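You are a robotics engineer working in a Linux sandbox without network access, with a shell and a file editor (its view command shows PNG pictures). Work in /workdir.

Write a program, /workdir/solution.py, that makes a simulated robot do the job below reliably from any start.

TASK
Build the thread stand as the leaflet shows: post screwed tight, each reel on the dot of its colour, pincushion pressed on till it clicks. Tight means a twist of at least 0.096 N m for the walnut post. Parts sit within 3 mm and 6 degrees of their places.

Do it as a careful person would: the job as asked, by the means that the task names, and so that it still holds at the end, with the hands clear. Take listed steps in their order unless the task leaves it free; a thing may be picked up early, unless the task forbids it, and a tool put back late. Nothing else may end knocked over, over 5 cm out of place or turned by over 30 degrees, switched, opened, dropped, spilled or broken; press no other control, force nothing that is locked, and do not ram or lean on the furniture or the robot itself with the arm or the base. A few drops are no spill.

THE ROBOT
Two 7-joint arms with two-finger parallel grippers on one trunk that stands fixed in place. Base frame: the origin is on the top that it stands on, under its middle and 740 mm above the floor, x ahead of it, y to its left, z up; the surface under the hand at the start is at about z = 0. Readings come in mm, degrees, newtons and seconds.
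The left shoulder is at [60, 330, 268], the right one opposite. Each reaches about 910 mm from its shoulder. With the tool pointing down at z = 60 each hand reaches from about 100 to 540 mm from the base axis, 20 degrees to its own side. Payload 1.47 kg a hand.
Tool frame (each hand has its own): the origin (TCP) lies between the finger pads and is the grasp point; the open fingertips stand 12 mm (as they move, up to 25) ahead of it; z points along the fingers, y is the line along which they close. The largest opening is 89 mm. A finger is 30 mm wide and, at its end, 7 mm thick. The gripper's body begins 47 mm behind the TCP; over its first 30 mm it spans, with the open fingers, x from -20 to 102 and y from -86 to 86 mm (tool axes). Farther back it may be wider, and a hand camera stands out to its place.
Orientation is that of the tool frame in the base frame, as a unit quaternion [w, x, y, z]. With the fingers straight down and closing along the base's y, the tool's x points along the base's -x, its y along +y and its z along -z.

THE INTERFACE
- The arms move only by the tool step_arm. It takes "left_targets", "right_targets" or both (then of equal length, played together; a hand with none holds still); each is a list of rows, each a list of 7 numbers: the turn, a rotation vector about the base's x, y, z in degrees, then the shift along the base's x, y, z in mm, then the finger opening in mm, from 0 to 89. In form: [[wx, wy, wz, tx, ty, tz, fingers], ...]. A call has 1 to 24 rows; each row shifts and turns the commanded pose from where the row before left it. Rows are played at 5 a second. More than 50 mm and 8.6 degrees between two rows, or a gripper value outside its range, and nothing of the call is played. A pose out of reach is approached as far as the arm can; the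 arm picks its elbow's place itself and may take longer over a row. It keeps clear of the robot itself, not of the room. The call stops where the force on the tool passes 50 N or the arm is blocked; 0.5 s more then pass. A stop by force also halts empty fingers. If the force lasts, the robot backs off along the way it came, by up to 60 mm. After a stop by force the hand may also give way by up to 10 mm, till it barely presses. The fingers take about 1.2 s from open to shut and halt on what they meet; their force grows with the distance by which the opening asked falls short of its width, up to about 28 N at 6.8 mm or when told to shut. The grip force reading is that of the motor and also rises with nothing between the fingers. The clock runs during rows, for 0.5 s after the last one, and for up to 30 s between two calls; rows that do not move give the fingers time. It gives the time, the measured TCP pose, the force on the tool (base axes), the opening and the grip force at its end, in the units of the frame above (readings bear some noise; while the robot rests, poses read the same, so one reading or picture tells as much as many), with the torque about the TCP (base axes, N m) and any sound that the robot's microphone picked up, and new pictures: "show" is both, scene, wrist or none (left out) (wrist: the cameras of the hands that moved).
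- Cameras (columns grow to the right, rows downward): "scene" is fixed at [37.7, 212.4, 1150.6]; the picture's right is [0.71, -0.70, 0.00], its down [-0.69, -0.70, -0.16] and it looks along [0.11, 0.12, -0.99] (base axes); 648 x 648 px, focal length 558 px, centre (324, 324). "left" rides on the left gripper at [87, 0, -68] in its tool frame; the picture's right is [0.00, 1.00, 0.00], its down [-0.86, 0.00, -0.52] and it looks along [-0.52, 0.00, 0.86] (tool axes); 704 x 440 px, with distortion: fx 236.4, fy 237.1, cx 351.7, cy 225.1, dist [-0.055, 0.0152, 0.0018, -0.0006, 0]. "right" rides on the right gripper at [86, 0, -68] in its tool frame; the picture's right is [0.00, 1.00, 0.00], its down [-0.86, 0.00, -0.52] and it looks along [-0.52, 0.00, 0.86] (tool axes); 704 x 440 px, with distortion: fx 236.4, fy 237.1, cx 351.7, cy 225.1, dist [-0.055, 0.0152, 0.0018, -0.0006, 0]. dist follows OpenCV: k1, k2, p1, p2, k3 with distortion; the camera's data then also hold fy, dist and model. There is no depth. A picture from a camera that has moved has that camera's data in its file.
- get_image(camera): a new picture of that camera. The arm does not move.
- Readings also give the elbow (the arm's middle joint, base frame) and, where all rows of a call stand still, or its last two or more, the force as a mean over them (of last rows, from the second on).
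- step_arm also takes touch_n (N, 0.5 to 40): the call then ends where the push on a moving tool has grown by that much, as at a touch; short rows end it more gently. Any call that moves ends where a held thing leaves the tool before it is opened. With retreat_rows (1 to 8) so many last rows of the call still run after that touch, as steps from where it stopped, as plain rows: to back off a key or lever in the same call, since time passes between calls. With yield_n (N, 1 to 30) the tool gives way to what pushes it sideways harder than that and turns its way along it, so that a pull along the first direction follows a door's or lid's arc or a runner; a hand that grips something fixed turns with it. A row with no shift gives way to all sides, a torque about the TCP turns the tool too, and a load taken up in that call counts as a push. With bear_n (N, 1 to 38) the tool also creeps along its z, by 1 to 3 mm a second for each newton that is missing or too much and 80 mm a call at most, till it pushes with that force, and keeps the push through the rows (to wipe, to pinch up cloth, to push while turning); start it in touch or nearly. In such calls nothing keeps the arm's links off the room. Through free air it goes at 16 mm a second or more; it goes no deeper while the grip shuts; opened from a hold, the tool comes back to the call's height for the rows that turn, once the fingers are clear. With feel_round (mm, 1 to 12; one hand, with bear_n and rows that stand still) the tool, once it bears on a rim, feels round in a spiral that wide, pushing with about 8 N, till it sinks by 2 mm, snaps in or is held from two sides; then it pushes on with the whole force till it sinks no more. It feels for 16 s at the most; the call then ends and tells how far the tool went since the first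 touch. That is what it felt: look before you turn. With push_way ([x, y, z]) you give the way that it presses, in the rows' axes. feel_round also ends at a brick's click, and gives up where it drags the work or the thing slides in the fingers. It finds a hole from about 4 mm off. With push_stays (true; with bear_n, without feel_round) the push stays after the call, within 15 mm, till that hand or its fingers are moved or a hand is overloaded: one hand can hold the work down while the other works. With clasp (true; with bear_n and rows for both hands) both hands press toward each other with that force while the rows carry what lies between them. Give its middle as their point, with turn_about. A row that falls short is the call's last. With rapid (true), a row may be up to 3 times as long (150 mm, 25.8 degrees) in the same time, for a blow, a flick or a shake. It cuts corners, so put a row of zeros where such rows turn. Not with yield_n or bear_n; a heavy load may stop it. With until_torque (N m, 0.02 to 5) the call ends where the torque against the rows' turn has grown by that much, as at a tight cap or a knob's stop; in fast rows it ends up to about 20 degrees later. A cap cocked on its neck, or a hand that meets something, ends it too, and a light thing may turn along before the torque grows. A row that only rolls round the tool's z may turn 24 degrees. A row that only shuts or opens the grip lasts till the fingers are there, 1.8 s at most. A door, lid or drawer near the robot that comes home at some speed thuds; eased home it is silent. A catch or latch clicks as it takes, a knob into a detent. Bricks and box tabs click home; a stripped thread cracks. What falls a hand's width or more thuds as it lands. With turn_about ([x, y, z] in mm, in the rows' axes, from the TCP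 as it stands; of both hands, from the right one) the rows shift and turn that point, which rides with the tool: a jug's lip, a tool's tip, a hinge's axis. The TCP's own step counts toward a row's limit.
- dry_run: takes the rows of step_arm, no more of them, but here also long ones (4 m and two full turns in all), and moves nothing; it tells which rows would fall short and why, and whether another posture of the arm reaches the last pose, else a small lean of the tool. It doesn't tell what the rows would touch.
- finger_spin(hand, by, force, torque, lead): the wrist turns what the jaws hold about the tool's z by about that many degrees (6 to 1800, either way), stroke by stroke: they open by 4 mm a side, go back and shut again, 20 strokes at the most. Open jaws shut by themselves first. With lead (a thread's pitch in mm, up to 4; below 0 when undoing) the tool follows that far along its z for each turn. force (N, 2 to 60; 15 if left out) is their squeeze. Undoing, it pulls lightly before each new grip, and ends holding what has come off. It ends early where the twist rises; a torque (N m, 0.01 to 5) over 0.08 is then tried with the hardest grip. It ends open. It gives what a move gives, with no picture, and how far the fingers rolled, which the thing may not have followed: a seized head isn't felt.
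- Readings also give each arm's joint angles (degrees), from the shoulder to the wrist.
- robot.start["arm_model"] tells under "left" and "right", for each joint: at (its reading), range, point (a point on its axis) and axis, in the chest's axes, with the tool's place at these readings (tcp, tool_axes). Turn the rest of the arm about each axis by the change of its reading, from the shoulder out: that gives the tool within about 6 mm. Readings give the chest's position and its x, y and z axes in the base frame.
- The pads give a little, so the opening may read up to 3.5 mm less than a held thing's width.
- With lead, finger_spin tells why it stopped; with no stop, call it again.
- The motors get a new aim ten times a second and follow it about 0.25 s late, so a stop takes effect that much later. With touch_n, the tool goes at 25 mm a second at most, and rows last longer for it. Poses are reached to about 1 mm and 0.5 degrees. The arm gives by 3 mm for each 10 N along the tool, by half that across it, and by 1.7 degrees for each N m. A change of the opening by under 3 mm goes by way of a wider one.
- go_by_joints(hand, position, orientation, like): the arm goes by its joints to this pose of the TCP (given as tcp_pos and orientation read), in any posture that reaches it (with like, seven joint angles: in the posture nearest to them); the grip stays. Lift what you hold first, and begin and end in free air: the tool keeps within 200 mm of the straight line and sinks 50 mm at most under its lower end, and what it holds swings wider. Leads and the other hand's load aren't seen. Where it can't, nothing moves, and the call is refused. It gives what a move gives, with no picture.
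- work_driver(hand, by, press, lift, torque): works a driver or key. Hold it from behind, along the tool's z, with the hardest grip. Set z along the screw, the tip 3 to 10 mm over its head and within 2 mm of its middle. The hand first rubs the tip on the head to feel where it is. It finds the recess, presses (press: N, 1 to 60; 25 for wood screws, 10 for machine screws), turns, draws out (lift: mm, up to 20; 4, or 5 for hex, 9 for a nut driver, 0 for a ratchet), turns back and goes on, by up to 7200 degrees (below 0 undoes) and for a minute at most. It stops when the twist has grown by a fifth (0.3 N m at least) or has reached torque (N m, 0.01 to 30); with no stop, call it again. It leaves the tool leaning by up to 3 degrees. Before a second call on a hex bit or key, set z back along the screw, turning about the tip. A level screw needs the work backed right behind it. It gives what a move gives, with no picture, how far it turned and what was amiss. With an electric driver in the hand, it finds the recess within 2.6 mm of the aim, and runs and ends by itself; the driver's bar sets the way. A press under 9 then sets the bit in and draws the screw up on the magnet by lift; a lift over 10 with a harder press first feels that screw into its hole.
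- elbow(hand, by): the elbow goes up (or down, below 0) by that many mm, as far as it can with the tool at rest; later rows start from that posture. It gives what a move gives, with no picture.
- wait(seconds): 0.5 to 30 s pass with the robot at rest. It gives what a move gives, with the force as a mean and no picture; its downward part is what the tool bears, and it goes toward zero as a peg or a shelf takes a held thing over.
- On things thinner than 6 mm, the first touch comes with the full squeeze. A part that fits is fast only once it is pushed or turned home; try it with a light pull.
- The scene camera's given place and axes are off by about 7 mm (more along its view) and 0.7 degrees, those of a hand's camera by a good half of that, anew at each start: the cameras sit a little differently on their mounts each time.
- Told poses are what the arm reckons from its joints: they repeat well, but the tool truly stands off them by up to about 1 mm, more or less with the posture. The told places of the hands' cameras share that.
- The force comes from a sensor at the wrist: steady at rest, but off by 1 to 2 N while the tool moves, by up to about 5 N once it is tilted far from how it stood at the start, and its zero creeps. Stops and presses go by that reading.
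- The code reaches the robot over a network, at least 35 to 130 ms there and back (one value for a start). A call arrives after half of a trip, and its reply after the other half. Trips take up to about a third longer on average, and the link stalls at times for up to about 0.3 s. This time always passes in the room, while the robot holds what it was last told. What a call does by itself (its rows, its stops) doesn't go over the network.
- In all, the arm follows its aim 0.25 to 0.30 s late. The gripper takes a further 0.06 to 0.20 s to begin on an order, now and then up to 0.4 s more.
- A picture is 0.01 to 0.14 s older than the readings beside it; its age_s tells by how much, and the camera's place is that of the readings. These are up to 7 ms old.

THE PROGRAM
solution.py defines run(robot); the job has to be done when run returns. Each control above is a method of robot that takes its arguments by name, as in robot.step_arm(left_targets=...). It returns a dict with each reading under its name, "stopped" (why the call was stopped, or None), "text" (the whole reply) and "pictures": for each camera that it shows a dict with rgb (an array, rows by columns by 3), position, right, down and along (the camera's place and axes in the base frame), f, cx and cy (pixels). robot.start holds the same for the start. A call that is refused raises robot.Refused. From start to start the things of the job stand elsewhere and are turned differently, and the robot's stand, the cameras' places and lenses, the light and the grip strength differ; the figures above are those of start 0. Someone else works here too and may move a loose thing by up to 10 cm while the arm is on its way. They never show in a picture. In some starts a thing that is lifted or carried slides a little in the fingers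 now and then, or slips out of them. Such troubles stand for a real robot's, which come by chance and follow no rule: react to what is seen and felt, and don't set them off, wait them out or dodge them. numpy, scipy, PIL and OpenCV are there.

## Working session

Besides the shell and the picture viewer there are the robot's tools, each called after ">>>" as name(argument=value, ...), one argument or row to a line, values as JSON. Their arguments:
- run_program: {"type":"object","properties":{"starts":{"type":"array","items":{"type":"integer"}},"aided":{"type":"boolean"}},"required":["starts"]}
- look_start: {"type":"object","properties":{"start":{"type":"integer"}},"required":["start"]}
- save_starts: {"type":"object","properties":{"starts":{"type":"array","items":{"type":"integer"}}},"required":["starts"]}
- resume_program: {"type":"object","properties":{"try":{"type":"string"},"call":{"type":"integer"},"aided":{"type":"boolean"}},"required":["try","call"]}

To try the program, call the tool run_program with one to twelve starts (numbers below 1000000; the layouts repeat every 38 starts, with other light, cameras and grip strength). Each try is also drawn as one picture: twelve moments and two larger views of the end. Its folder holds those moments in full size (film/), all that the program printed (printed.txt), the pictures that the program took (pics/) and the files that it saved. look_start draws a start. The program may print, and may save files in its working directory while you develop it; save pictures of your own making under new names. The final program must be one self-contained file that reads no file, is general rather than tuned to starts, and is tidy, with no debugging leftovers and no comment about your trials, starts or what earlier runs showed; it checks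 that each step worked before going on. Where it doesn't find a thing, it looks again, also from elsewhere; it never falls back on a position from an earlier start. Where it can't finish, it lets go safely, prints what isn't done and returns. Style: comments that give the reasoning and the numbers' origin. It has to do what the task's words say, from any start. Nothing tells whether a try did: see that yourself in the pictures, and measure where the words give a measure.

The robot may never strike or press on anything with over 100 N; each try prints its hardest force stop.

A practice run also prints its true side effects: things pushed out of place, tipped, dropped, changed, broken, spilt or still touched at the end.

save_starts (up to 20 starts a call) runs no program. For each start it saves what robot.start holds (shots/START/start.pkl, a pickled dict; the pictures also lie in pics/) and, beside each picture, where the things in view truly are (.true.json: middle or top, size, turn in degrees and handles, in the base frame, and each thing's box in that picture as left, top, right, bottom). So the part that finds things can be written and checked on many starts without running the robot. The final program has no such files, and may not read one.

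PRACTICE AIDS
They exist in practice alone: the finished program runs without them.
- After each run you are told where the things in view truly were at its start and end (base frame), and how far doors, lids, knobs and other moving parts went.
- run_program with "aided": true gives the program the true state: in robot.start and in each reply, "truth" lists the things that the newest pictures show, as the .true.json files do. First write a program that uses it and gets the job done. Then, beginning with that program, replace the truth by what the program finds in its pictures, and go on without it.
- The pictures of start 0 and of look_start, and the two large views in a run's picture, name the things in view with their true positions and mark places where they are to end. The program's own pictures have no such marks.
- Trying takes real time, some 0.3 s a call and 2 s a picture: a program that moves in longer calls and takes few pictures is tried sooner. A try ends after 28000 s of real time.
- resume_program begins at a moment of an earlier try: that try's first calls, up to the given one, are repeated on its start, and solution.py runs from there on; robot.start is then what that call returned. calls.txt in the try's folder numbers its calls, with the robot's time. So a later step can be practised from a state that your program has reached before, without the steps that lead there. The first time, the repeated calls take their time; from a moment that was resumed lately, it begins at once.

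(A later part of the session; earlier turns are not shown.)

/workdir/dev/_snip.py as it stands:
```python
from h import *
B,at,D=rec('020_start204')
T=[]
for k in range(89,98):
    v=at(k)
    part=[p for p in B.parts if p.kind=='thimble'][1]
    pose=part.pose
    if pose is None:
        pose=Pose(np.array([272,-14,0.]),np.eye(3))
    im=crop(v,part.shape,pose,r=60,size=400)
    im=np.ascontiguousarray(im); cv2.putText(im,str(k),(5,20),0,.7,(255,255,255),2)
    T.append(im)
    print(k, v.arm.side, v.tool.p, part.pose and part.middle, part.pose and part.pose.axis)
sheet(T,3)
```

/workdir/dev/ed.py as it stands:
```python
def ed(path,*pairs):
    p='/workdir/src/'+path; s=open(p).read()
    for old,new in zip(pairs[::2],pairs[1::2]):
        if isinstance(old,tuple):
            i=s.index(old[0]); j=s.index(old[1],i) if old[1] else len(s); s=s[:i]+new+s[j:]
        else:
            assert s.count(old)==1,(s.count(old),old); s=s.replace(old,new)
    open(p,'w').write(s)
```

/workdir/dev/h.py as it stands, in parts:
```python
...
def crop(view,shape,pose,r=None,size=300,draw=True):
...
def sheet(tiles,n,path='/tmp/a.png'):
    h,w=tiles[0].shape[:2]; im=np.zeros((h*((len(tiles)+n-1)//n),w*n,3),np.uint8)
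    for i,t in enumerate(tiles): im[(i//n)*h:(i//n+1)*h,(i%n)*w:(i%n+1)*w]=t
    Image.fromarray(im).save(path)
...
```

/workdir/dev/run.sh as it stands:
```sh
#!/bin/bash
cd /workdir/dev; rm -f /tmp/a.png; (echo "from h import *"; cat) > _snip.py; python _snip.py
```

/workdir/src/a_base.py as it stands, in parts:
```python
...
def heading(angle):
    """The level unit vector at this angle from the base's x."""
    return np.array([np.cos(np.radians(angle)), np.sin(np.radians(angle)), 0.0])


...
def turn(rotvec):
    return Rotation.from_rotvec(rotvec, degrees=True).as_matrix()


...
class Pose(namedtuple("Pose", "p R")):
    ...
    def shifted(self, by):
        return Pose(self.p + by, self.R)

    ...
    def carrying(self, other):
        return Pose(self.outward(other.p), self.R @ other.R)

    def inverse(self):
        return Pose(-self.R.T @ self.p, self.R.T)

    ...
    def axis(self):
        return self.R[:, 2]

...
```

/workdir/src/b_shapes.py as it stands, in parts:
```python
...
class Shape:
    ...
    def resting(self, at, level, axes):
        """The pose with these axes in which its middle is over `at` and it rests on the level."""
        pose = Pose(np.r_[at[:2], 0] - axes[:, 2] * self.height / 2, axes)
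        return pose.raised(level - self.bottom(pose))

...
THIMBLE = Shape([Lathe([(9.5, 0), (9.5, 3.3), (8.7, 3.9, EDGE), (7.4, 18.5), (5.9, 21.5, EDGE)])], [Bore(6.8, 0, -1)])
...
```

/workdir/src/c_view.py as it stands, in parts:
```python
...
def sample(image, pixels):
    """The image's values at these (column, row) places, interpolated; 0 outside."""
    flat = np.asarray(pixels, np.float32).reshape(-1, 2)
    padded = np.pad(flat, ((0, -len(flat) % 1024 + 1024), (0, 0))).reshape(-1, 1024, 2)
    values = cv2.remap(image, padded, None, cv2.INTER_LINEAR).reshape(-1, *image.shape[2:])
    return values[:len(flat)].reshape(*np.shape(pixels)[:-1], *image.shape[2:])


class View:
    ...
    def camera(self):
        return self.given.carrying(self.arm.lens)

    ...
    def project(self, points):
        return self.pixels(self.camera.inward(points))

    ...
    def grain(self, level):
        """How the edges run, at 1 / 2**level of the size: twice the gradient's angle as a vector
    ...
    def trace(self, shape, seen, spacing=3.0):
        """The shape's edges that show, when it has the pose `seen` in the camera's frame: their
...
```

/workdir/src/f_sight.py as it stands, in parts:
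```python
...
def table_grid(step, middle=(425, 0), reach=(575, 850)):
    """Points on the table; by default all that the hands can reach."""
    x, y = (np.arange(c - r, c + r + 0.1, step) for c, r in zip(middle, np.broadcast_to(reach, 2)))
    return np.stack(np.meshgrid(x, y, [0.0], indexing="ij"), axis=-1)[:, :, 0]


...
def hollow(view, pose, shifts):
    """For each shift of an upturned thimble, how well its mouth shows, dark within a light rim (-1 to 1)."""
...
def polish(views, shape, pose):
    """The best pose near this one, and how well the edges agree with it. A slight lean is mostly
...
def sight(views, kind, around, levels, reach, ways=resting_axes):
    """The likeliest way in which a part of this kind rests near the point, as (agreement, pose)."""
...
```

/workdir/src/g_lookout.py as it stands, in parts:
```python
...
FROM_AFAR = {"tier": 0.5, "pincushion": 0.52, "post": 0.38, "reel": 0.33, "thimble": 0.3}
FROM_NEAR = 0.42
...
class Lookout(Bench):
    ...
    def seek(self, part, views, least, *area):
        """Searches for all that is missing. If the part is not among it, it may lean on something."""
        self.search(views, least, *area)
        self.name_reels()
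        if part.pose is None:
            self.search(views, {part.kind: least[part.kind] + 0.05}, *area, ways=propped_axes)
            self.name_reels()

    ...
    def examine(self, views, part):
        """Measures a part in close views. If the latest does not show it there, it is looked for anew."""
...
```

```bash
cd /workdir; cat src/f_sight.py; cat src/b_shapes.py
```

```text
# ---------------------------------------------------------------- finding things

def table_grid(step, middle=(425, 0), reach=(575, 850)):
    """Points on the table; by default all that the hands can reach."""
    x, y = (np.arange(c - r, c + r + 0.1, step) for c, r in zip(middle, np.broadcast_to(reach, 2)))
    return np.stack(np.meshgrid(x, y, [0.0], indexing="ij"), axis=-1)[:, :, 0]


def blend(views, points, image_of):
    """The mean of what the views show at these points, and its weight. A view counts by the number
    of pixels that it has for a patch of the table there."""
    total, weights = 0, 0
    for view in views:
        way = (view.camera.p - points) / 400
        weight = view.shows(points) * way[..., 2].clip(0) / np.linalg.norm(way, axis=-1) ** 3
        total = total + sample(image_of(view), view.project(points)) * weight[..., None]
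        weights = weights + weight
    return total / np.maximum(weights, 1e-6)[..., None], weights


def peaks(scores, least, apart):
    """Indices of the local maxima, best first."""
    found = np.argwhere((scores == ndimage.maximum_filter(scores, 2 * apart + 1)) & (scores > least))
    return [tuple(at) for at in found[np.argsort(-scores[tuple(found.T)])]]


def settle(views, shape, pose, spreads, reaches=(4, 2.5, 1.5, 1.5), axes=np.eye(3)):
    """Fits a pose to the edges. `spreads` tell how far it may shift along the axes and turn about them."""
    def moved(x):
        return pose.turned(turn(axes @ x[3:]), shape.middle(pose)).shifted(axes @ x[:3])

    x, support = fit(views, shape, lambda x, view: view.camera.inverse().carrying(moved(x)), spreads, reaches)
    return moved(x), support


def nearest_views(views, point, count):
    return sorted([view for view in views if view.shows(point[None])[0]],
                  key=lambda view: np.linalg.norm(view.camera.p - point))[:count]


def find_foot(views):
    """The foot is where a blue dot faces a yellow one, and a red dot a green one."""
    step = 5
    grid = table_grid(step)
    tones, _ = blend(views, grid + FOOT_TOP * UP, lambda view: view.tones)
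    _, redness, blueness = np.moveaxis(cv2.GaussianBlur(tones, (0, 0), 8 / step), -1, 0)
    yaws, scores = range(0, 360, 10), []
    for yaw in yaws:
        def at(plane, colour):
            return np.roll(plane, -np.round(PEG_CIRCLE * heading(yaw + DOTS[colour])[:2] / step).astype(int), (0, 1))
        scores.append(np.min([at(blueness, "blue") - at(blueness, "yellow"), at(redness, "red") - at(redness, "green"),
                              2 * (at(blueness, "blue") - at(blueness, "red")),
                              2 * (at(redness, "yellow") - at(redness, "green"))], axis=0))
    for cell in peaks(np.max(scores, axis=0), 0.15, 8)[:4]:
        guess = Pose(grid[cell], turn(yaws[np.argmax([score[cell] for score in scores])] * UP))
        for view in nearest_views(views, guess.p + FOOT_TOP * UP, 3):
            pose, support = settle([view], FOOT, guess, [10, 10, 6, 0.01, 0.01, 6], (8, 5, 3, 2, 1.5))
            if support > 0.5:
                return Pose(pose.p * [1, 1, 0], pose.R)
    return None


def calibrate(arm, views, foot):
    """Finds how the arm's camera really sits from pictures of the foot: as the hand turns and
    sinks, an error of the mount would make the foot seem to wander."""
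    def unpack(x):
        return Pose(x[:3], turn(x[3:6])), Pose(foot.p + [*x[6:8], 0], turn(x[8] * UP) @ foot.R)

    def seen_by(x, view):
        lens, pose = unpack(x)
        return view.given.carrying(lens).inverse().carrying(pose)

    x, support = fit(views, FOOT, seen_by, [6, 6, 6, 1, 1, 1, 8, 8, 3], (14, 10, 7, 5, 3, 2, 1.5, 1.5))
    arm.lens, foot = unpack(x)
    return foot, support


def opened(mask, size):
    return cv2.morphologyEx(mask.astype(np.uint8), cv2.MORPH_OPEN, np.ones((size, size))) > 0


def russet(tones):
    """Shade and sheen only make the table's wood more or less yellow, which moves its tone along
    one line. This is the distance from that line towards red: 0.07 to 0.2 on the boards."""
    return tones[..., 1] + 0.55 * tones[..., 2]


def chart(views, anchor):
    """Points on the table top where parts may lie, on its bare stretches, on the boards, and in the
    clutter. The anchor is the place of something round that is known to stand on the table."""
    step = 4
    grid = table_grid(step)
    mosaic, weight = blend(views, grid + BOARD_TOP / 2 * UP, lambda view: np.dstack([view.tones, view.texture]))
    hue = russet(cv2.GaussianBlur(mosaic, (0, 0), 0.7))
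    # Print and cloth are full of edges, and paler than wood.
    _, _, paleness, edges, _ = np.moveaxis(cv2.GaussianBlur(mosaic, (0, 0), 4), -1, 0)
    distance = np.linalg.norm(grid - anchor, axis=-1)
    busy = (edges + paleness.clip(0) > 0.25) & (distance > 1.2 * FOOT.radius)
    # The floor is as red as the boards, so the table is outlined first: the wood that joins on to the anchor.
    patches, _ = ndimage.label(opened((np.abs(hue) < 0.06) & (weight > 0) & ~busy & (distance > FOOT.radius), 9))
    bare = np.isin(patches, patches[distance < 2.5 * FOOT.radius]) & (patches > 0)
    corners = cv2.boxPoints(cv2.minAreaRect(cv2.findNonZero(bare.astype(np.uint8))))
    top = cv2.fillConvexPoly(np.zeros(bare.shape, np.uint8), corners.round().astype(np.int32), 1) > 0
    # Clutter is what is busy over far more than the tier's area. Any of it may be as tall as the leaflet.
    # From afar, the robot's own white arms would be taken for clutter.
    blots, _ = ndimage.label(opened(busy & top & (weight > 0.4), 22))
    cluttered = (np.bincount(blots.ravel())[blots] * step ** 2 > 8 * TIER.radius ** 2) & (blots > 0)
    board = opened((hue >= 0.06) & top & ~cluttered & (distance > FOOT.radius), 9)
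    clutter = grid[::6, ::6][cluttered[::6, ::6]][:, None] + np.linspace(20, 265, 8)[:, None] * UP
    fringed = ndimage.binary_dilation(cluttered, iterations=10, mask=busy)
    open_top = ndimage.binary_dilation(top, iterations=5) & ~ndimage.binary_dilation(fringed, iterations=2)
    return grid[open_top], grid[bare], grid[board] + BOARD_TOP * UP, clutter.reshape(-1, 3)


def resting_axes(kind):
    """The ways in which a part of this kind can come to rest."""
    form = KINDS[kind]
    if kind == "tier":
        return [turn(yaw * UP) for yaw in range(0, 180, 15)]
    full_turn = 180 if kind == "reel" else 360
    fallen = [turn(form.lying * heading(azimuth)) for azimuth in range(0, full_turn, 10 if kind == "post" else 20)]
    return [np.eye(3)] + fallen + ([turn([180, 0, 0])] if kind in ("thimble", "pincushion") else [])


def propped_axes(kind):
    """The ways in which it can lean on something else, so closely spaced that no end is 5 mm off."""
    shape = KINDS[kind].shape
    step = min(20, np.degrees(10 / max(shape.radius, shape.height / 2)))
    return [turn(lean * heading(azimuth)) for lean in np.arange(step, {"reel": 90, "tier": 60}.get(kind, 170), step)
            for azimuth in np.linspace(0, 360, int(360 * np.sin(np.radians(lean)) / step) + 2)[1:]]


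def hollow(view, pose, shifts):
    """For each shift of an upturned thimble, how well its mouth shows, dark within a light rim (-1 to 1)."""
    points = pose.outward([radius * heading(a) for radius in (2.5, 5, 8.5, 12) for a in range(0, 360, 30)])
    pixels = view.project(points) + (view.project(pose.p + shifts) - view.project(pose.p))[:, None]
    mouth, rim = np.split(sample(view.tones, pixels)[..., 0], 2, axis=1)
    contrast = np.percentile(rim, 20, axis=1) - np.percentile(mouth, 80, axis=1)
    return contrast / (np.abs(contrast) + 0.25)


def gleam(view, pose, shifts):
    """For each shift of a thimble, how well the view's blueness goes with it (-1 to 1). It is a
    mirror: bluish where it shows the ceiling, and like the wood round it where it shows the table."""
    middle, normals = THIMBLE.middle(pose), MIRROR_NORMALS @ pose.R.T
    toward = unit(view.camera.p - middle)
    facing = normals @ toward
    ring = middle + 17 * np.array([heading(a) for a in range(0, 360, 12)]) @ swing(UP, toward).T
    points = np.vstack([pose.outward(MIRROR_POINTS), ring])
    steel = np.r_[(2 * (2 * facing * normals[:, 2] - toward[2]) + 0.6).clip(0, 1), np.zeros(len(ring))]
    areas = MIRROR_AREAS * facing.clip(0)
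    weights = np.r_[areas, np.full(len(ring), 0.7 * areas.sum() / len(ring))]
    shown = (weights > 0) & view.shows(points) & ~view.behind_things(points)
    steel, weights = steel[shown], weights[shown] / max(weights[shown].sum(), 1e-6)
    if not (steel == 0).any():
        return np.zeros(len(shifts))
    pixels = view.project(points[shown]) + (view.project(middle + shifts) - view.project(middle))[:, None]
    blue = sample(view.tones, pixels)[..., 2]
    # Shadows are yellower than the table, which says nothing about steel.
    blue = np.maximum(blue, np.median(blue[:, steel == 0], axis=1, keepdims=True) - 0.03)
    steel, blue = steel - weights @ steel, blue - (blue @ weights)[:, None]
    return blue @ (weights * steel) / np.sqrt((weights @ steel ** 2 + 1e-3) * (blue ** 2 @ weights + 0.04 ** 2))


def agreement(views, shape, pose, shifts, step):
    """For each shift of the pose, how well the edges in the views run along its outline (-1 to 1).
    A thimble's edges are faint, so its gleam or its mouth counts as much."""
    total, count = np.zeros(len(shifts)), 0
    for view in views:
        middle = shape.middle(pose)
        scale = view.focal[0] / np.linalg.norm(view.camera.p - middle)
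        level = int(np.clip(np.log2(step * scale / 0.9), 0, 3))
        spacing = max(1.5 * 2 ** level, scale * (shape.radius + shape.height / 2) / 9)
        _, pixels, normals = view.trace(shape, view.camera.inverse().carrying(pose), spacing)
        if len(pixels) >= 10:
            places = pixels + (view.project(middle + shifts) - view.project(middle))[:, None]
            ways = np.c_[normals[:, 0] ** 2 - normals[:, 1] ** 2, 2 * normals[:, 0] * normals[:, 1]]
            edges = (sample(view.grain(level), places / 2 ** level) * ways).sum(axis=2).mean(axis=1)
            sign = hollow if pose.axis[2] < -0.8 else gleam
            total += (edges + sign(view, pose, shifts)) / 2 if shape is THIMBLE else edges
            count += 1
    return total / max(count, 1)


def paint(views, shape, pose, lowest, highest):
    """The tones that the views show on this band of the shape."""
    band = shape.skin[(shape.skin[:, 2] >= lowest) & (shape.skin[:, 2] <= highest)]
    tones = [np.zeros((0, 3))]
    for view in views:
        points = pose.outward(band[~shape.covers(band, pose.inward(view.camera.p))])
        tones.append(sample(view.tones, view.project(points[view.shows(points)])))
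    return np.vstack(tones)


# What tells each thread's colour, as weights of redness and blueness. Shade only moves a tone
# along the wood's line (see russet), so red and green are judged across that line.
THREADS = {"green": (-1, -0.45), "blue": (0, 0.5), "red": (1, 0.45), "yellow": (0, -0.5)}


def thread_tint(views, pose):
    """How strongly a reel shows each colour. Blur mixes the flanges' wood into the thread, so
    only the more vivid third of what is seen counts."""
    tints = paint(views, REEL, pose, 8, 34)[:, 1:] @ np.array(list(THREADS.values())).T
    third = len(tints) // 3 + 1
    return tints[np.argsort(-tints.max(axis=1))[:third]].sum(axis=0) / third


def looks_right(views, kind, pose):
    """Walnut is dark where it has no sheen, the cushion is red, and steel is bluer than any wood."""
    tones = paint(views, KINDS[kind].shape, pose, {"pincushion": 20, "post": 18}.get(kind, 0), SHOULDER)
    if len(tones) < 5:
        return False
    redness = np.median(tones[:, 1])
    return {"post": np.percentile(tones[:, 0], 25) < -0.4 and redness > 0.03, "pincushion": redness > 0.13,
            "thimble": np.percentile(tones[:, 2], 90) > 0.05 or pose.axis[2] < -0.8}.get(kind, True)


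def handicap(views, shape, pose):
    """A scrap of outline fits by chance more easily than a whole one: this much is taken off its agreement."""
    return 0.4 * np.mean([view.behind_things(pose.outward(shape.skin)).mean() for view in views] or 0)


def polish(views, shape, pose):
    """The best pose near this one, and how well the edges agree with it. A slight lean is mostly
    feigned by shade and sheen, so it only counts if it fits clearly better than none."""
    def rated(pose, bonus=0.0):
        score = agreement(views, shape, pose, np.zeros((1, 3)), 1)[0]
        return score + bonus, score, pose

    if shape is THIMBLE and pose.axis[2] < 0.5:
        # Once fallen, it shows too few edges to be fitted to them.
        shifts = table_grid(0.8, (0, 0), 4).reshape(-1, 3)
        poses = [pose.turned(turn(yaw * UP), shape.middle(pose)) for yaw in range(-24, 25, 4)]
        scores = np.array([agreement(views, shape, one, shifts, 1) for one in poses])
        best, shift = np.unravel_index(scores.argmax(), scores.shape)
        return scores.max(), poses[best].shifted(shifts[shift])
    pose, _ = settle(views, shape, pose, [3, 3, 1.5, 3, 3, 6])
    lean, fits = angle_between(pose.axis, UP), [rated(pose)]
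    if lean < 15:
        pose = pose.turned(swing(pose.axis, UP), shape.middle(pose))
        pose, _ = settle(views, shape, pose, [2, 2, 1.5, 0.01, 0.01, 6], (2, 1.5))
        fits.append(rated(pose, 1 if lean < 3.5 else 0.08))
    return max(fits, key=lambda one: one[0])[1:]


def sight(views, kind, around, levels, reach, ways=resting_axes):
    """The likeliest way in which a part of this kind rests near the point, as (agreement, pose)."""
    shape, step = KINDS[kind].shape, 3
    shifts = table_grid(step, (0, 0), reach).reshape(-1, 3)
    guesses = []
    # Seen from one side only, any shadow can pass for the mouth of an upturned thimble.
    ways = [axes for axes in ways(kind) if axes[2, 2] > -0.8 or len(views) > 2]
    for level, axes in itertools.product(levels, ways):
        pose = shape.resting(around, level, axes)
        scores = agreement(views, shape, pose, shifts, step)
        guesses.append((scores.max(), pose.shifted(shifts[scores.argmax()])))
    guesses.sort(key=lambda guess: -guess[0])
    count = 2 + len(ways) // 40
    upright = [guess for guess in guesses[count:] if guess[1].axis[2] > 0.9]
    polished = [polish(views, shape, pose) for score, pose in guesses[:count] + upright[:1]
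                if score > 0.22 and looks_right(views, kind, pose)]
    # There are many ways of lying, so one of them fits by chance more easily.
    return max(polished, default=(0.0, None),
               key=lambda found: found[0] + 0.05 * found[1].axis[2].clip(0) - handicap(views, shape, found[1]))

# ---------------------------------------------------------------- the parts and the hand

class Lathe:
    """A turned solid. Its profile runs from the bottom up as (radius, height) pairs; a third
    entry marks a ring where the surface or its colour breaks, so that it always shows."""

    def __init__(self, profile, at=(0.0, 0.0)):
        self.r, self.z = np.array([q[:2] for q in profile], float).T
        self.marked = [len(q) > 2 for q in profile]
        self.at = np.array([*at, 0.0])

    def cones(self, inset):
        """Its solid stretches, shrunk by `inset`: rows of x, y, bottom, top, radius at the bottom, slope."""
        return [(*self.at[:2], z + inset, z + dz - inset, r + dr / dz * inset - inset, dr / dz)
                for r, z, dr, dz in zip(self.r, self.z, np.diff(self.r), np.diff(self.z)) if dz > 3 * inset]

    def outline(self, eye, spacing):
        """Points and directions of the rings and flanks that show as edges from `eye`."""
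        eye = eye - self.at
        reach, toward = np.hypot(eye[0], eye[1]), np.arctan2(eye[1], eye[0])
        r, z = np.r_[0, self.r, 0], np.r_[self.z[0], self.z, self.z[-1]]
        dr, dz = np.diff(r), np.diff(z)
        points, ways = [], []
        for k in range(1, len(r) - 1):
            count = max(10, int(2 * np.pi * r[k] / spacing))
            phi = (np.arange(count) + 0.5) * 2 * np.pi / count
            below, above = [(reach * np.cos(phi) - r[k]) * dz[j] > (eye[2] - z[k]) * dr[j] for j in (k - 1, k)]
            phi = toward + phi[(below | above) if self.marked[k - 1] else (below ^ above)]
            points.append(np.c_[r[k] * np.cos(phi), r[k] * np.sin(phi), 0 * phi + z[k]])
            ways.append(np.c_[-np.sin(phi), np.cos(phi), 0 * phi])
            if dz[k] < 1.5:
                continue
            graze = (r[k] + dr[k] / dz[k] * (eye[2] - z[k])) / max(reach, 1e-6)
            if abs(graze) < 0.97:
                count = max(1, int(dz[k] * np.hypot(reach, 1) / np.linalg.norm(eye) / spacing + 0.5))
                share = (np.arange(count)[:, None] + 0.5) / count
                for phi in toward + np.arccos(graze) * np.array([-1, 1]):
                    out = np.array([np.cos(phi), np.sin(phi), 0])
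                    points.append(r[k] * out + z[k] * UP + share * (dr[k] * out + dz[k] * UP))
                    ways.append(np.tile(unit(dr[k] * out + dz[k] * UP), (count, 1)))
        return np.vstack(points) + self.at, np.vstack(ways)

    def skin(self, spacing):
        """Points all over its sides and its top."""
        heights = np.unique(np.r_[self.z, np.arange(self.z[0], self.z[-1], 1.5 * spacing)])
        rings = [(np.interp(z, self.z, self.r), z) for z in heights]
        rings += [(r, self.z[-1]) for r in np.arange(0.1, self.r[-1], 2 * spacing)]
        return self.at + np.array([r * heading(a) + z * UP for r, z in rings
                                   for a in np.linspace(0, 360, int(2 * np.pi * r / spacing) + 5)[1:]])

    def facets(self, spacing):
        """Middles, normals and areas of small patches that make up its sides and its top."""
        r, z, facets = np.r_[self.r, 0], np.r_[self.z, self.z[-1]], []
        for r0, z0, dr, dz in zip(r, z, np.diff(r), np.diff(z)):
            bands = int(np.ceil(np.hypot(dr, dz) / spacing))
            for share in (np.arange(bands) + 0.5) / bands:
                radius = r0 + share * dr
                count = int(2 * np.pi * radius / spacing) + 3
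                area = 2 * np.pi * radius / count * np.hypot(dr, dz) / bands
                facets += [(radius * heading(a) + (z0 + share * dz) * UP, unit(dz * heading(a) - dr * UP), area)
                           for a in np.arange(count) * 360 / count]
        return map(np.array, zip(*facets))


class Bore:
    """The mouth of a hole in a flat face; `facing` is +1 on a top and -1 on an underside."""

    def __init__(self, radius, z, facing):
        self.radius, self.z, self.facing = radius, z, facing

    def outline(self, eye, spacing):
        count = max(14, int(2 * np.pi * self.radius / spacing)) if (eye[2] - self.z) * self.facing > 15 else 0
        phi = np.arange(count) * 2 * np.pi / max(count, 1)
        return (np.c_[self.radius * np.cos(phi), self.radius * np.sin(phi), 0 * phi + self.z],
                np.c_[-np.sin(phi), np.cos(phi), 0 * phi])


class Shape:
    """A part's form. Its origin is the middle of its underside, and its z is its axis."""

    def __init__(self, solids, bores=()):
        self.solids, self.bores = solids, list(bores)
        self.skin = np.vstack([solid.skin(6) for solid in solids])
        self.cones = np.array([cone for solid in solids for cone in solid.cones(0.25)]).T
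        self.height = max(solid.z[-1] for solid in solids)
        self.radius = max(solid.r.max() for solid in solids)

    def middle(self, pose):
        return pose.outward([0, 0, self.height / 2])

    def bottom(self, pose):
        return pose.p[2] + (self.skin @ pose.R[2]).min()

    def resting(self, at, level, axes):
        """The pose with these axes in which its middle is over `at` and it rests on the level."""
        pose = Pose(np.r_[at[:2], 0] - axes[:, 2] * self.height / 2, axes)
        return pose.raised(level - self.bottom(pose))

    def contains(self, points):
        x, y, bottom, top, radius, slope = self.cones
        px, py, pz = points.T[..., None]
        return ((pz > bottom) & (pz < top) & (np.hypot(px - x, py - y) < radius + slope * (pz - bottom))).any(axis=1)

    def covers(self, points, eye):
        """Which of the points this shape hides from the eye (all in the shape's frame)."""
        x, y, bottom, top, radius, slope = self.cones
        (px, py, pz), (wx, wy, wz) = points.T[..., None], (eye - points + 1e-6).T[..., None]
        first, last = np.sort([(bottom - pz) / wz, (top - pz) / wz], axis=0).clip(0, 1)
        # Along the line of sight, the squared distance from the axis less the squared radius is a parabola.
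        px, py, radius, growth = px - x, py - y, radius + slope * (pz - bottom), slope * wz
        a, b, c = wx ** 2 + wy ** 2 - growth ** 2, px * wx + py * wy - radius * growth, px ** 2 + py ** 2 - radius ** 2
        at = np.array([first, last, np.clip(-b / np.maximum(a, 1e-6), first, last)])
        return ((first < last) & (((a * at + 2 * b) * at + c).min(axis=0) < 0)).any(axis=1)

    def outline(self, eye, spacing):
        points, ways = map(np.vstack, zip(*[q.outline(eye, spacing) for q in self.solids + self.bores]))
        shown = ~self.covers(points, eye)
        return points[shown], ways[shown]


# The parts' sizes in mm, as the hands' cameras measure them.
EDGE = "edge"
FOOT_TOP, BOSS_TOP, STUD_TOP, PEG_CIRCLE, PEG_TOP, DOT_RADIUS = 16.0, 21.5, 33.0, 48.2, 64.8, 20.75
SHOULDER, SPIGOT_TOP = 75.0, 112.0          # of the post, from its bottom
STUB_CIRCLE, TIER_TOP, STUB_TOP = 41.2, 7.0, 21.3
# The dots' bearings in the foot's frame, whose x runs from blue to green as in the leaflet's
# view from above. The thimbles stand on that x too.
DOTS = {"green": 45.0, "blue": 135.0, "red": 225.0, "yellow": 315.0}
PEGS = {colour: PEG_CIRCLE * heading(angle) for colour, angle in DOTS.items()}
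STUBS = [STUB_CIRCLE * heading(0), STUB_CIRCLE * heading(180)]

FOOT = Shape([Lathe([(76, 0), (76, 11.4), (72.6, FOOT_TOP, EDGE)]),
              Lathe([(12.8, FOOT_TOP), (12.8, BOSS_TOP, EDGE)]), Lathe([(3.6, BOSS_TOP), (3.6, STUD_TOP)])]
             + [Lathe([(DOT_RADIUS, FOOT_TOP), (DOT_RADIUS, FOOT_TOP + 0.2, EDGE)], at[:2]) for at in PEGS.values()]
             + [Lathe([(2.6, FOOT_TOP), (2.6, PEG_TOP)], at[:2]) for at in PEGS.values()])
POST = Shape([Lathe([(11.9, 0), (11.9, 16, EDGE), (9.8, 16.1, EDGE), (8.3, 58.5), (11.4, 72), (11.4, SHOULDER, EDGE),
                     (4.8, SHOULDER + 0.1), (4.8, SPIGOT_TOP, EDGE)])])
REEL = Shape([Lathe([(16.1, 0), (16.1, 4, EDGE), (14.5, 4.1, EDGE), (14.5, 37.9, EDGE), (16.1, 38, EDGE),
                     (16.1, 42, EDGE)])], [Bore(3.2, 42, 1), Bore(3.2, 0, -1)])
TIER = Shape([Lathe([(56.3, 0), (56.3, TIER_TOP, EDGE)]), Lathe([(12, TIER_TOP, EDGE), (12, 25, EDGE)])]
             + [Lathe([(5.8, TIER_TOP, EDGE), (5.8, STUB_TOP - 2), (4.3, STUB_TOP)], at[:2]) for at in STUBS],
             [Bore(5.2, 25, 1)])
THIMBLE = Shape([Lathe([(9.5, 0), (9.5, 3.3), (8.7, 3.9, EDGE), (7.4, 18.5), (5.9, 21.5, EDGE)])], [Bore(6.8, 0, -1)])
MIRROR_POINTS, MIRROR_NORMALS, MIRROR_AREAS = THIMBLE.solids[0].facets(3)
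CUSHION = Shape([Lathe([(11.8, 0), (11.8, 14), (13.5, 14.1), (19.9, 20), (22.2, 26), (22.3, 32), (20.1, 38), (15.6, 42),
                        (8.5, 44)])])


def fingertip(opening):
    """The fingers swing on links of 55 mm, which takes their tips from 12 to 25 mm ahead of the TCP."""
    return np.sqrt(55 ** 2 - (opening / 2 - 9) ** 2) - 30


@functools.lru_cache
def hand_boxes(opening):
    """The hand as boxes (low corner, high corner) in the tool's frame: the fingers with their
    links, the body, and last the camera on its bracket."""
    half, tip = opening / 2, fingertip(opening)
    finger = [((-15, half, tip - 22), (15, half + 7.5, tip)),
              ((-15, half, tip - 48), (15, half + 14, tip - 22)),
              ((-17, half + 4, tip - 68), (17, half + 30, tip - 42)),
              ((-21, 0, -77), (21, 0.65 * half + 57, -47))]
    mirrored = [((lo[0], -hi[1], lo[2]), (hi[0], -lo[1], hi[2])) for lo, hi in finger]
    body = [((-38, -55, -150), (38, 55, -77)), ((-46, -46, -290), (46, 46, -150))]
    camera = [((20, -22, -135), (103, 22, -47))]
    return np.array(finger + mirrored + body + camera, float)


def lowest_corner(tool, boxes):
    return tool.p[2] + (boxes * tool.R[2]).min(axis=1).sum(axis=1).min()


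def hand_bottom(tool, opening):
    return lowest_corner(tool, hand_boxes(opening))
```

```bash
cd /workdir; cat > /tmp/s.py <<'E'
B,at,D=rec('020_start204')
V=[at(k) for k in range(85,97)]
for v in V: v.covering=[]
res=[]
shifts=table_grid(1.5,(0,0),9).reshape(-1,3)
def edges(views,pose,shifts):
    tot=0
    for view in views:
        middle=THIMBLE.middle(pose)
        _,pixels,normals=view.trace(THIMBLE,view.camera.inverse().carrying(pose),1.5)
        if len(pixels)<10: continue
        places = pixels + (view.project(middle + shifts) - view.project(middle))[:, None]
        ways = np.c_[normals[:, 0] ** 2 - normals[:, 1] ** 2, 2 * normals[:, 0] * normals[:, 1]]
        tot=tot+(sample(view.grain(0), places) * ways).sum(axis=2).mean(axis=1)
    return tot/len(views)
for lean in range(98,181,6):
    best=None
    for az in range(0,360,10):
        pose=THIMBLE.resting(np.array([271,-14,0.]),0,turn(lean*heading(az)))
        s=edges(V[4:],pose,shifts)
        if best is None or s.max()>best[0]: best=(s.max(),az,pose.shifted(shifts[s.argmax()]))
    print(lean,round(best[0],3),best[1],THIMBLE.middle(best[2]), [round(float(f(v,best[2],np.zeros((1,3)))[0]),2) for v in V[:8] for f in (hollow,gleam)])
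    res.append(best)
pose=max(res,key=lambda q:q[0])[2]
sheet([crop(v,THIMBLE,pose,r=40,size=300) for v in V],4)
E
dev/run.sh < /tmp/s.py
```

```text
98 0.377 210 [271.   -15.5    8.27] [0.13, 0.37, -0.23, 0.4, -0.02, 0.55, -0.3, 0.61, -0.32, 0.4, -0.08, 0.44, -0.25, 0.52, -0.32, 0.52]
104 0.354 140 [269.5 -14.    8.8] [-0.64, 0.49, -0.61, 0.57, -0.5, 0.52, -0.57, 0.56, -0.58, 0.48, -0.59, 0.65, -0.6, 0.63, -0.68, 0.64]
110 0.386 350 [269.5 -20.    9.6] [-0.21, 0.03, -0.25, 0.14, 0.55, 0.21, -0.62, 0.19, -0.81, 0.06, 0.29, 0.29, 0.26, 0.4, -0.37, 0.36]
116 0.458 350 [269.5  -20.    10.05] [-0.07, 0.06, -0.3, 0.13, 0.65, 0.18, -0.48, 0.15, -0.72, 0.04, 0.49, 0.27, 0.61, 0.36, 0.31, 0.3]
122 0.536 350 [271.   -18.5   10.65] [0.15, 0.2, 0.68, 0.25, 0.46, 0.29, 0.54, 0.28, 0.43, 0.24, -0.62, 0.29, 0.27, 0.44, -0.34, 0.41]
128 0.611 350 [271.   -18.5   11.22] [0.43, 0.19, 0.72, 0.22, 0.65, 0.32, 0.7, 0.36, 0.66, 0.21, 0.36, 0.33, 0.65, 0.44, 0.3, 0.43]
134 0.671 350 [271.   -18.5   11.67] [0.59, 0.17, 0.76, 0.26, 0.72, 0.4, 0.72, 0.42, 0.68, 0.25, 0.67, 0.36, 0.38, 0.11, 0.58, 0.36]
140 0.705 350 [271.   -17.    11.99] [0.37, 0.32, 0.32, 0.35, 0.58, 0.29, 0.67, 0.23, 0.59, 0.41, 0.04, 0.35, 0.45, 0.0, 0.58, 0.0]
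146 0.693 340 [271.   -17.    12.21] [0.39, 0.35, 0.67, 0.37, 0.68, 0.0, 0.71, 0.0, 0.74, 0.33, 0.68, 0.0, -0.32, 0.0, 0.58, 0.0]
152 0.691 290 [268.   -12.5   12.15] [-0.21, 0.0, -0.3, 0.0, 0.66, 0.0, 0.71, 0.0, 0.55, 0.0, 0.32, 0.0, -0.19, 0.0, 0.62, 0.0]
158 0.708 300 [269.5  -12.5   12.17] [-0.17, 0.0, -0.45, 0.0, 0.44, 0.0, 0.68, 0.0, 0.48, 0.0, -0.02, 0.0, -0.21, 0.0, 0.53, 0.0]
164 0.708 310 [271.   -12.5   11.96] [-0.2, 0.0, -0.32, 0.0, 0.53, 0.0, 0.68, 0.0, 0.35, 0.0, -0.12, 0.0, -0.11, 0.0, 0.57, 0.0]
170 0.697 270 [271.   -11.    11.61] [-0.48, 0.0, -0.49, 0.0, 0.43, 0.0, 0.69, 0.0, 0.55, 0.0, 0.55, 0.0, -0.42, 0.0, 0.52, 0.0]
176 0.671 260 [272.5  -11.    11.13] [-0.53, 0.0, -0.47, 0.0, 0.44, 0.0, 0.7, 0.0, 0.44, 0.0, 0.61, 0.0, -0.34, 0.0, 0.48, 0.0]
```

View /tmp/a.png

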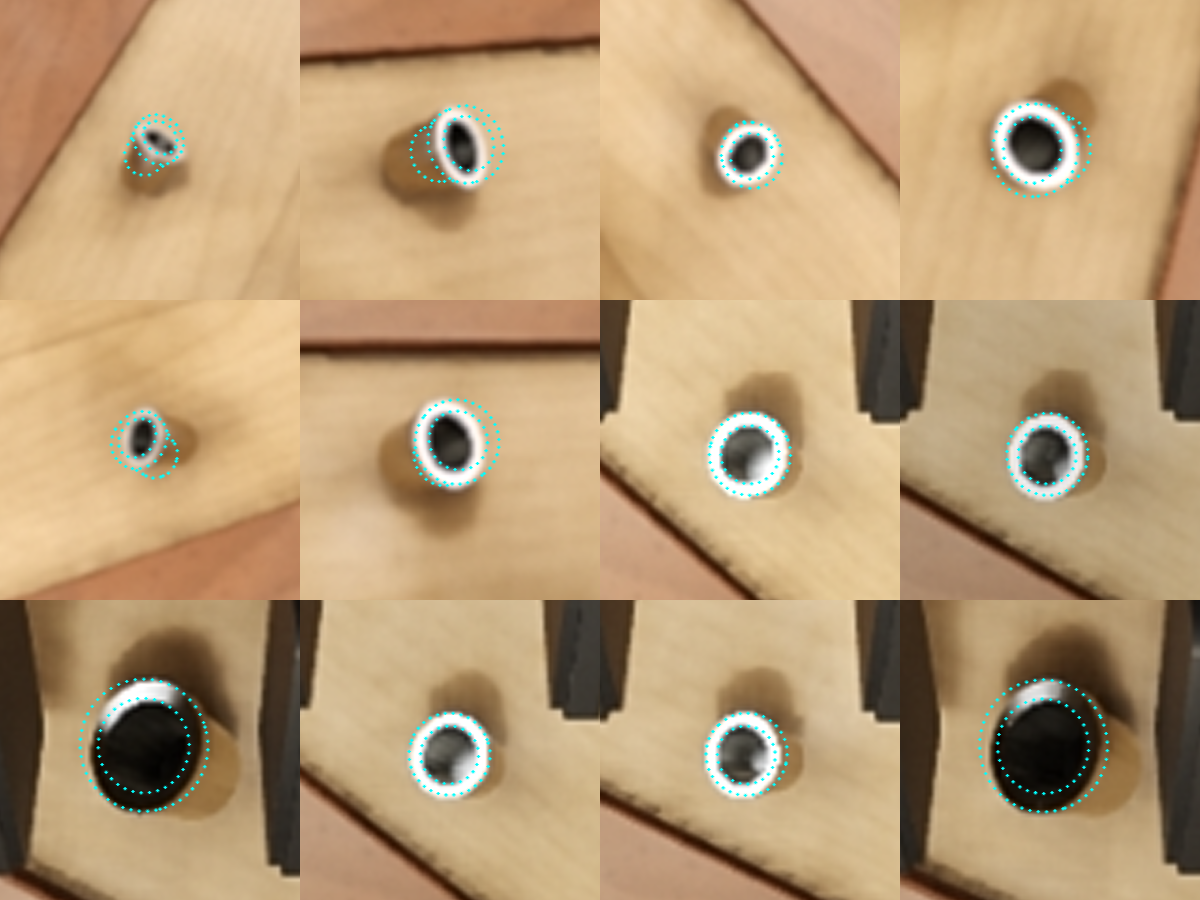

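```bash
cd /workdir; cat > /tmp/s.py <<'E'
B,at,D=rec('020_start204')
V=[at(k) for k in range(85,97)]
for v in V: v.covering=[]
res=[]
shifts=table_grid(0.75,(0,0),4.5).reshape(-1,3)
def edges(views,pose,shifts):
    tot=0
    for view in views:
        middle=THIMBLE.middle(pose)
        _,pixels,normals=view.trace(THIMBLE,view.camera.inverse().carrying(pose),1.5)
        if len(pixels)<10: continue
        places = pixels + (view.project(middle + shifts) - view.project(middle))[:, None]
        ways = np.c_[normals[:, 0] ** 2 - normals[:, 1] ** 2, 2 * normals[:, 0] * normals[:, 1]]
        tot=tot+(sample(view.grain(0), places) * ways).sum(axis=2).mean(axis=1)
    return tot/len(views)
for lean in range(120,150,3):
  for dz in (-1.5,0,1.5):
    best=None
    for az in range(330,375,5):
        pose=THIMBLE.resting(np.array([271,-18,0.]),dz,turn(lean*heading(az)))
        s=edges(V,pose,shifts)
        if best is None or s.max()>best[0]: best=(s.max(),az,pose.shifted(shifts[s.argmax()]))
    print(lean,dz,round(best[0],3),best[1],THIMBLE.middle(best[2]), [round(float(hollow(v,best[2],np.zeros((1,3)))[0]),2) for v in V])
    res.append(best)
pose=max(res,key=lambda q:q[0])[2]
sheet([crop(v,THIMBLE,pose,r=40,size=300) for v in V],4)
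E
dev/run.sh < /tmp/s.py; grep -n "\-0\.8\|140\|165" src/*.py
```

```text
120 -1.5 0.488 355 [271.   -18.75   8.85] [-0.14, 0.32, 0.46, -0.15, -0.07, -0.51, 0.18, -0.41, -0.56, -0.48, 0.34, -0.61]
120 0 0.507 350 [271.   -18.    10.43] [-0.05, 0.43, -0.52, -0.6, -0.19, -0.77, -0.36, -0.6, -0.55, -0.62, 0.06, -0.66]
120 1.5 0.521 350 [271.   -18.    11.93] [-0.14, 0.4, -0.46, -0.5, -0.39, -0.67, -0.09, -0.5, -0.39, -0.35, 0.28, -0.58]
123 -1.5 0.534 350 [271.   -18.     9.25] [0.17, 0.62, -0.05, -0.28, 0.29, -0.74, -0.42, -0.61, -0.56, -0.62, -0.09, -0.66]
123 0 0.554 350 [271.   -18.    10.75] [0.3, 0.58, -0.14, -0.05, -0.22, -0.68, 0.12, -0.44, -0.55, -0.36, 0.25, -0.62]
123 1.5 0.56 350 [271.   -18.    12.25] [0.27, 0.44, -0.12, 0.22, -0.3, -0.66, 0.53, -0.29, -0.47, 0.09, 0.43, -0.55]
126 -1.5 0.58 350 [271.   -18.     9.55] [0.36, 0.7, 0.38, 0.45, 0.45, -0.67, -0.2, -0.38, -0.48, -0.45, 0.18, -0.57]
126 0 0.592 350 [271.   -18.    11.05] [0.44, 0.66, 0.38, 0.58, 0.2, -0.56, 0.5, -0.11, -0.48, 0.33, 0.32, -0.54]
126 1.5 0.597 355 [271.75 -18.75  12.47] [0.34, 0.7, 0.63, 0.66, 0.61, 0.13, 0.67, 0.64, -0.49, 0.62, 0.69, -0.56]
129 -1.5 0.616 350 [271.   -18.     9.81] [0.5, 0.74, 0.54, 0.59, 0.57, -0.36, 0.4, -0.18, -0.45, 0.28, 0.2, -0.53]
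129 0 0.629 350 [271.   -18.    11.31] [0.53, 0.69, 0.54, 0.62, 0.54, -0.06, 0.61, 0.3, -0.36, 0.51, 0.6, -0.53]
129 1.5 0.629 350 [271.   -18.    12.81] [0.47, 0.39, 0.55, 0.62, 0.44, -0.34, 0.65, 0.62, -0.29, 0.55, 0.7, -0.57]
132 -1.5 0.65 350 [271.   -18.    10.04] [0.58, 0.74, 0.61, 0.66, 0.61, 0.21, 0.58, 0.31, -0.28, 0.48, 0.58, -0.47]
132 0 0.665 350 [271.   -18.    11.54] [0.57, 0.72, 0.63, 0.65, 0.63, 0.33, 0.64, 0.58, -0.35, 0.56, 0.63, -0.52]
132 1.5 0.665 350 [271.75 -18.    13.04] [0.52, 0.42, 0.56, 0.69, 0.62, 0.15, 0.51, 0.62, -0.35, 0.54, 0.49, -0.48]
135 -1.5 0.679 350 [271.   -18.    10.23] [0.53, 0.77, 0.71, 0.68, 0.62, 0.54, 0.61, 0.55, -0.4, 0.54, 0.47, -0.46]
135 0 0.692 350 [271.   -18.    11.73] [0.59, 0.71, 0.69, 0.69, 0.66, 0.54, 0.51, 0.6, -0.43, 0.53, 0.52, -0.43]
135 1.5 0.691 350 [271.75 -18.    13.23] [0.55, 0.54, 0.72, 0.71, 0.69, 0.46, 0.22, 0.58, -0.29, 0.41, 0.42, -0.34]
138 -1.5 0.693 350 [271.  -18.   10.4] [0.42, 0.78, 0.72, 0.72, 0.65, 0.69, 0.39, 0.56, -0.12, 0.46, 0.39, -0.21]
138 0 0.705 345 [271.   -17.25  11.93] [0.5, 0.59, 0.69, 0.68, 0.67, 0.36, 0.32, 0.54, 0.11, 0.39, 0.46, -0.24]
138 1.5 0.705 350 [271.75 -17.25  13.4 ] [0.34, -0.06, 0.62, 0.71, 0.58, 0.14, 0.33, 0.57, -0.31, 0.41, 0.48, -0.34]
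141 -1.5 0.703 350 [271.   -17.25  10.53] [0.5, 0.74, 0.7, 0.71, 0.56, 0.62, 0.42, 0.56, -0.17, 0.43, 0.45, -0.32]
141 0 0.717 350 [271.75 -17.25  12.03] [0.49, 0.63, 0.71, 0.71, 0.67, 0.6, 0.19, 0.58, -0.16, 0.33, 0.37, -0.34]
141 1.5 0.711 350 [271.75 -17.25  13.53] [0.31, 0.1, 0.69, 0.71, 0.61, 0.49, -0.12, 0.62, -0.2, 0.27, 0.44, -0.4]
144 -1.5 0.693 350 [271.75 -17.25  10.63] [0.48, 0.74, 0.69, 0.71, 0.72, 0.73, 0.02, 0.58, -0.27, 0.31, 0.02, -0.36]
144 0 0.705 350 [271.75 -17.25  12.13] [0.48, 0.66, 0.67, 0.71, 0.72, 0.72, -0.24, 0.62, -0.38, 0.24, 0.23, -0.41]
144 1.5 0.696 345 [271.75 -17.25  13.66] [0.46, 0.51, 0.64, 0.71, 0.67, 0.68, -0.44, 0.53, -0.21, -0.11, -0.1, 0.16]
147 -1.5 0.675 350 [271.75 -16.5   10.7 ] [0.44, 0.67, 0.64, 0.7, 0.69, 0.67, 0.16, 0.58, -0.24, 0.39, 0.43, -0.16]
147 0 0.679 345 [271.75 -16.5   12.22] [0.49, 0.46, 0.62, 0.71, 0.68, 0.62, -0.3, 0.52, -0.06, 0.14, 0.22, -0.15]
147 1.5 0.67 345 [271.75 -16.5   13.72] [0.17, -0.07, 0.61, 0.71, 0.58, 0.62, -0.38, 0.55, -0.04, 0.09, 0.18, 0.25]
src/e_bench.py:105:            any_way = self.lean > 165 or self.cornered
src/e_bench.py:151:        elif self.lean > 140 and abs(lean - self.form.lying) < 25:
src/e_bench.py:358:            roll = np.clip(wrap(corners[-1].azimuth - here), -140, 140)
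src/f_sight.py:181:            sign = hollow if pose.axis[2] < -0.8 else gleam
src/f_sight.py:217:            "thimble": np.percentile(tones[:, 2], 90) > 0.05 or pose.axis[2] < -0.8}.get(kind, True)
src/f_sight.py:254:    ways = [axes for axes in ways(kind) if axes[2, 2] > -0.8 or len(views) > 2]
src/g_lookout.py:23:            for low, roll in ((260, -110), (165, -55), (260, 0), (165, 55), (260, 110))]
```

View /tmp/a.png

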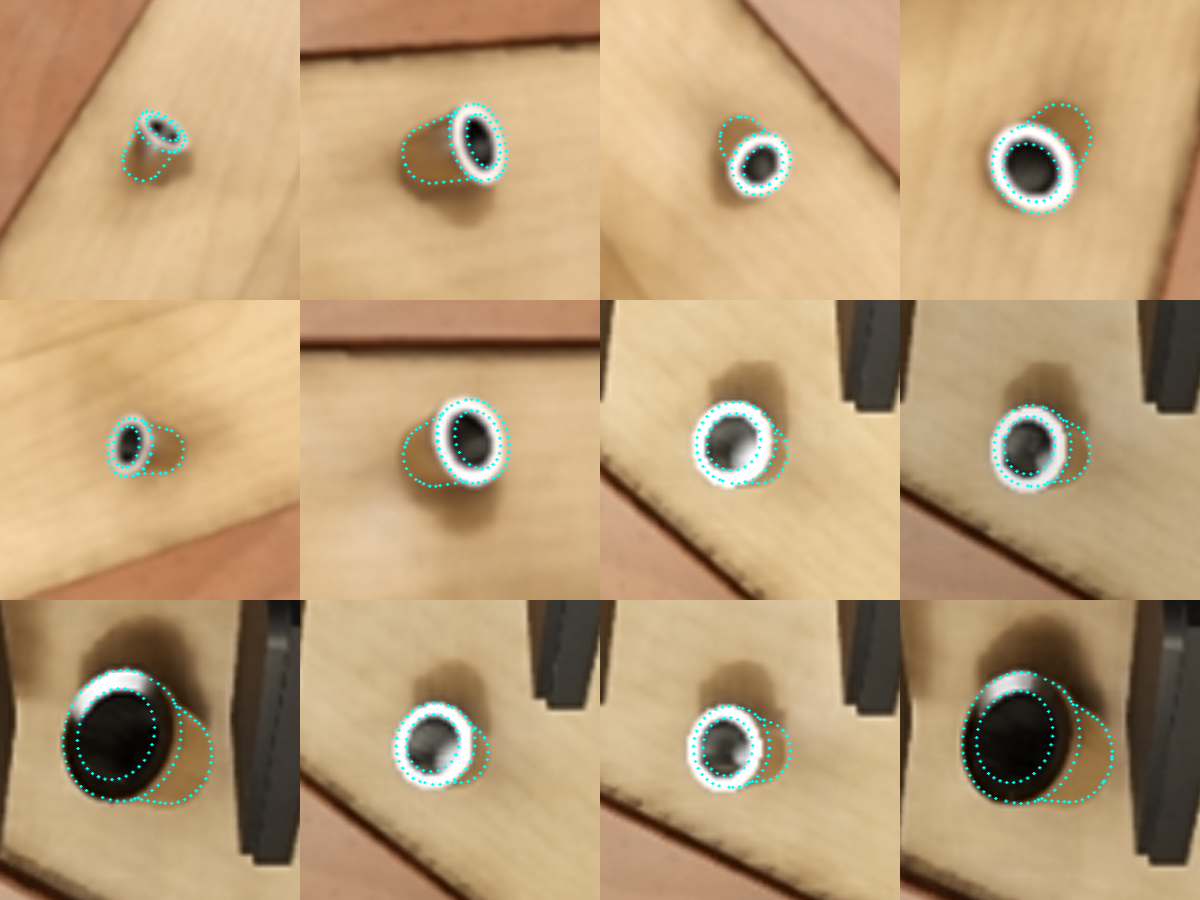

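```bash
cd /workdir; cp -r src /tmp/src_020; cat > /tmp/e.py <<'E'
from ed import ed
ed('f_sight.py',
'''    fallen = [turn(form.lying * heading(azimuth)) for azimuth in range(0, full_turn, 10 if kind == "post" else 20)]
''','''    fallen = [turn(form.lying * heading(azimuth)) for azimuth in range(0, full_turn, 10 if kind == "post" else 20)]
    if kind == "thimble":
        # Its crown is so heavy that it also rests on the crown's bevel.
        fallen += [turn(140 * heading(azimuth)) for azimuth in range(0, 360, 30)]
''',
'''def hollow(view, pose, shifts):
    """For each shift of an upturned thimble, how well its mouth shows, dark within a light rim (-1 to 1)."""
''','''def upturned(axes):
    return axes[2, 2] < -0.6


def hollow(view, pose, shifts):
    """For each shift of an upturned thimble, how well its mouth shows (-1 to 1): dark within a
    light rim or, where the rim mirrors the black hand, within the table."""
''',
'''    mouth, rim = np.split(sample(view.tones, pixels)[..., 0], 2, axis=1)
    contrast = np.percentile(rim, 20, axis=1) - np.percentile(mouth, 80, axis=1)
''','''    mouth, rim, table = np.split(sample(view.tones, pixels)[..., 0], [24, 36], axis=1)
    contrast = np.percentile(np.maximum(rim, table), 20, axis=1) - np.percentile(mouth, 80, axis=1)
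''',
'hollow if pose.axis[2] < -0.8 else','hollow if upturned(pose.R) else',
'> 0.05 or pose.axis[2] < -0.8}','> 0.05 or upturned(pose.R)}',
'if axes[2, 2] > -0.8 or len(views) > 2]','if len(views) > 2 or not upturned(axes)]')
ed('e_bench.py','elif self.lean > 140 and','elif self.lean > 125 and')
E
cd dev; PYTHONPATH=. python /tmp/e.py; cd ..; cat > /tmp/s.py <<'E'
B,at,D=rec('020_start204')
V=[at(k) for k in range(85,90)]
part=[p for p in B.parts if p.kind=='thimble'][1]
part.handled=True
B.seek(part,V,dict.fromkeys(FROM_AFAR,FROM_NEAR),np.array([259,-132,0.]),220)
print(B.dbg)
pose=part.pose
for ks in ([90],[91],[92],[92,93],[94],[95],[95,96]):
    W=[at(k,False) for k in ks]
    part.pose=pose
    try: B.examine(W,part)
    except Setback as e: print(e)
    print('   polish',polish(W,THIMBLE,pose)[0], 'other', sight(W,'thimble',THIMBLE.middle(pose),[0.],18)[0])
E
dev/run.sh < /tmp/s.py; ls runs/*/rec.pkl | wc -l; ls dev
```

```text
found thimble ? 0.81 [272.0 -18.2 11.8] 140.00 [0.0 0.0 0.0 0.0]
[(np.float64(0.81), array([272., -18.,  12.]), 140)]
examine thimble 0.91 0.84 [272.0 -19.0 11.8] 140.00
   polish 0.8372916636066877 other 0.544028598172814
examine thimble 0.83 0.75 [268.0 -15.8 11.8] 140.00
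   polish 0.7554772865674423 other 0.5465403376586695
examine thimble 0.87 0.80 [270.4 -17.4 11.8] 140.00
   polish 0.8048346695169106 other 0.5435127016930439
examine thimble 0.84 0.77 [271.2 -17.4 11.8] 140.00
   polish 0.7741032277215292 other 0.43532870542208585
examine thimble 0.84 0.77 [268.8 -16.6 11.8] 140.00
   polish 0.7719773269109558 other 0.5594162221073864
examine thimble 0.87 0.80 [270.4 -16.6 11.8] 140.00
   polish 0.7968913386023925 other 0.535777197646439
examine thimble 0.83 0.72 [270.4 -16.6 11.8] 140.00
   polish 0.7596264102160413 other 0.49585621198780394
61
_snip.py
collect.py
dims.py
drops.py
e1.py
e2.py
e3.py
e4.py
ed.py
ends.py
fake.py
find.py
h.py
lay.py
mini.py
plan.py
run.sh
sum.py
t1.py
t10.py
t2.py
t3.py
t4.py
t5.py
t6.py
t7.py
t8.py
t9.py
thim.py
thim10.py
thim2.py
thim3.py
thim4.py
thim5.py
thim6.py
thim7.py
thim8.py
thim9.py
wrap.py
```

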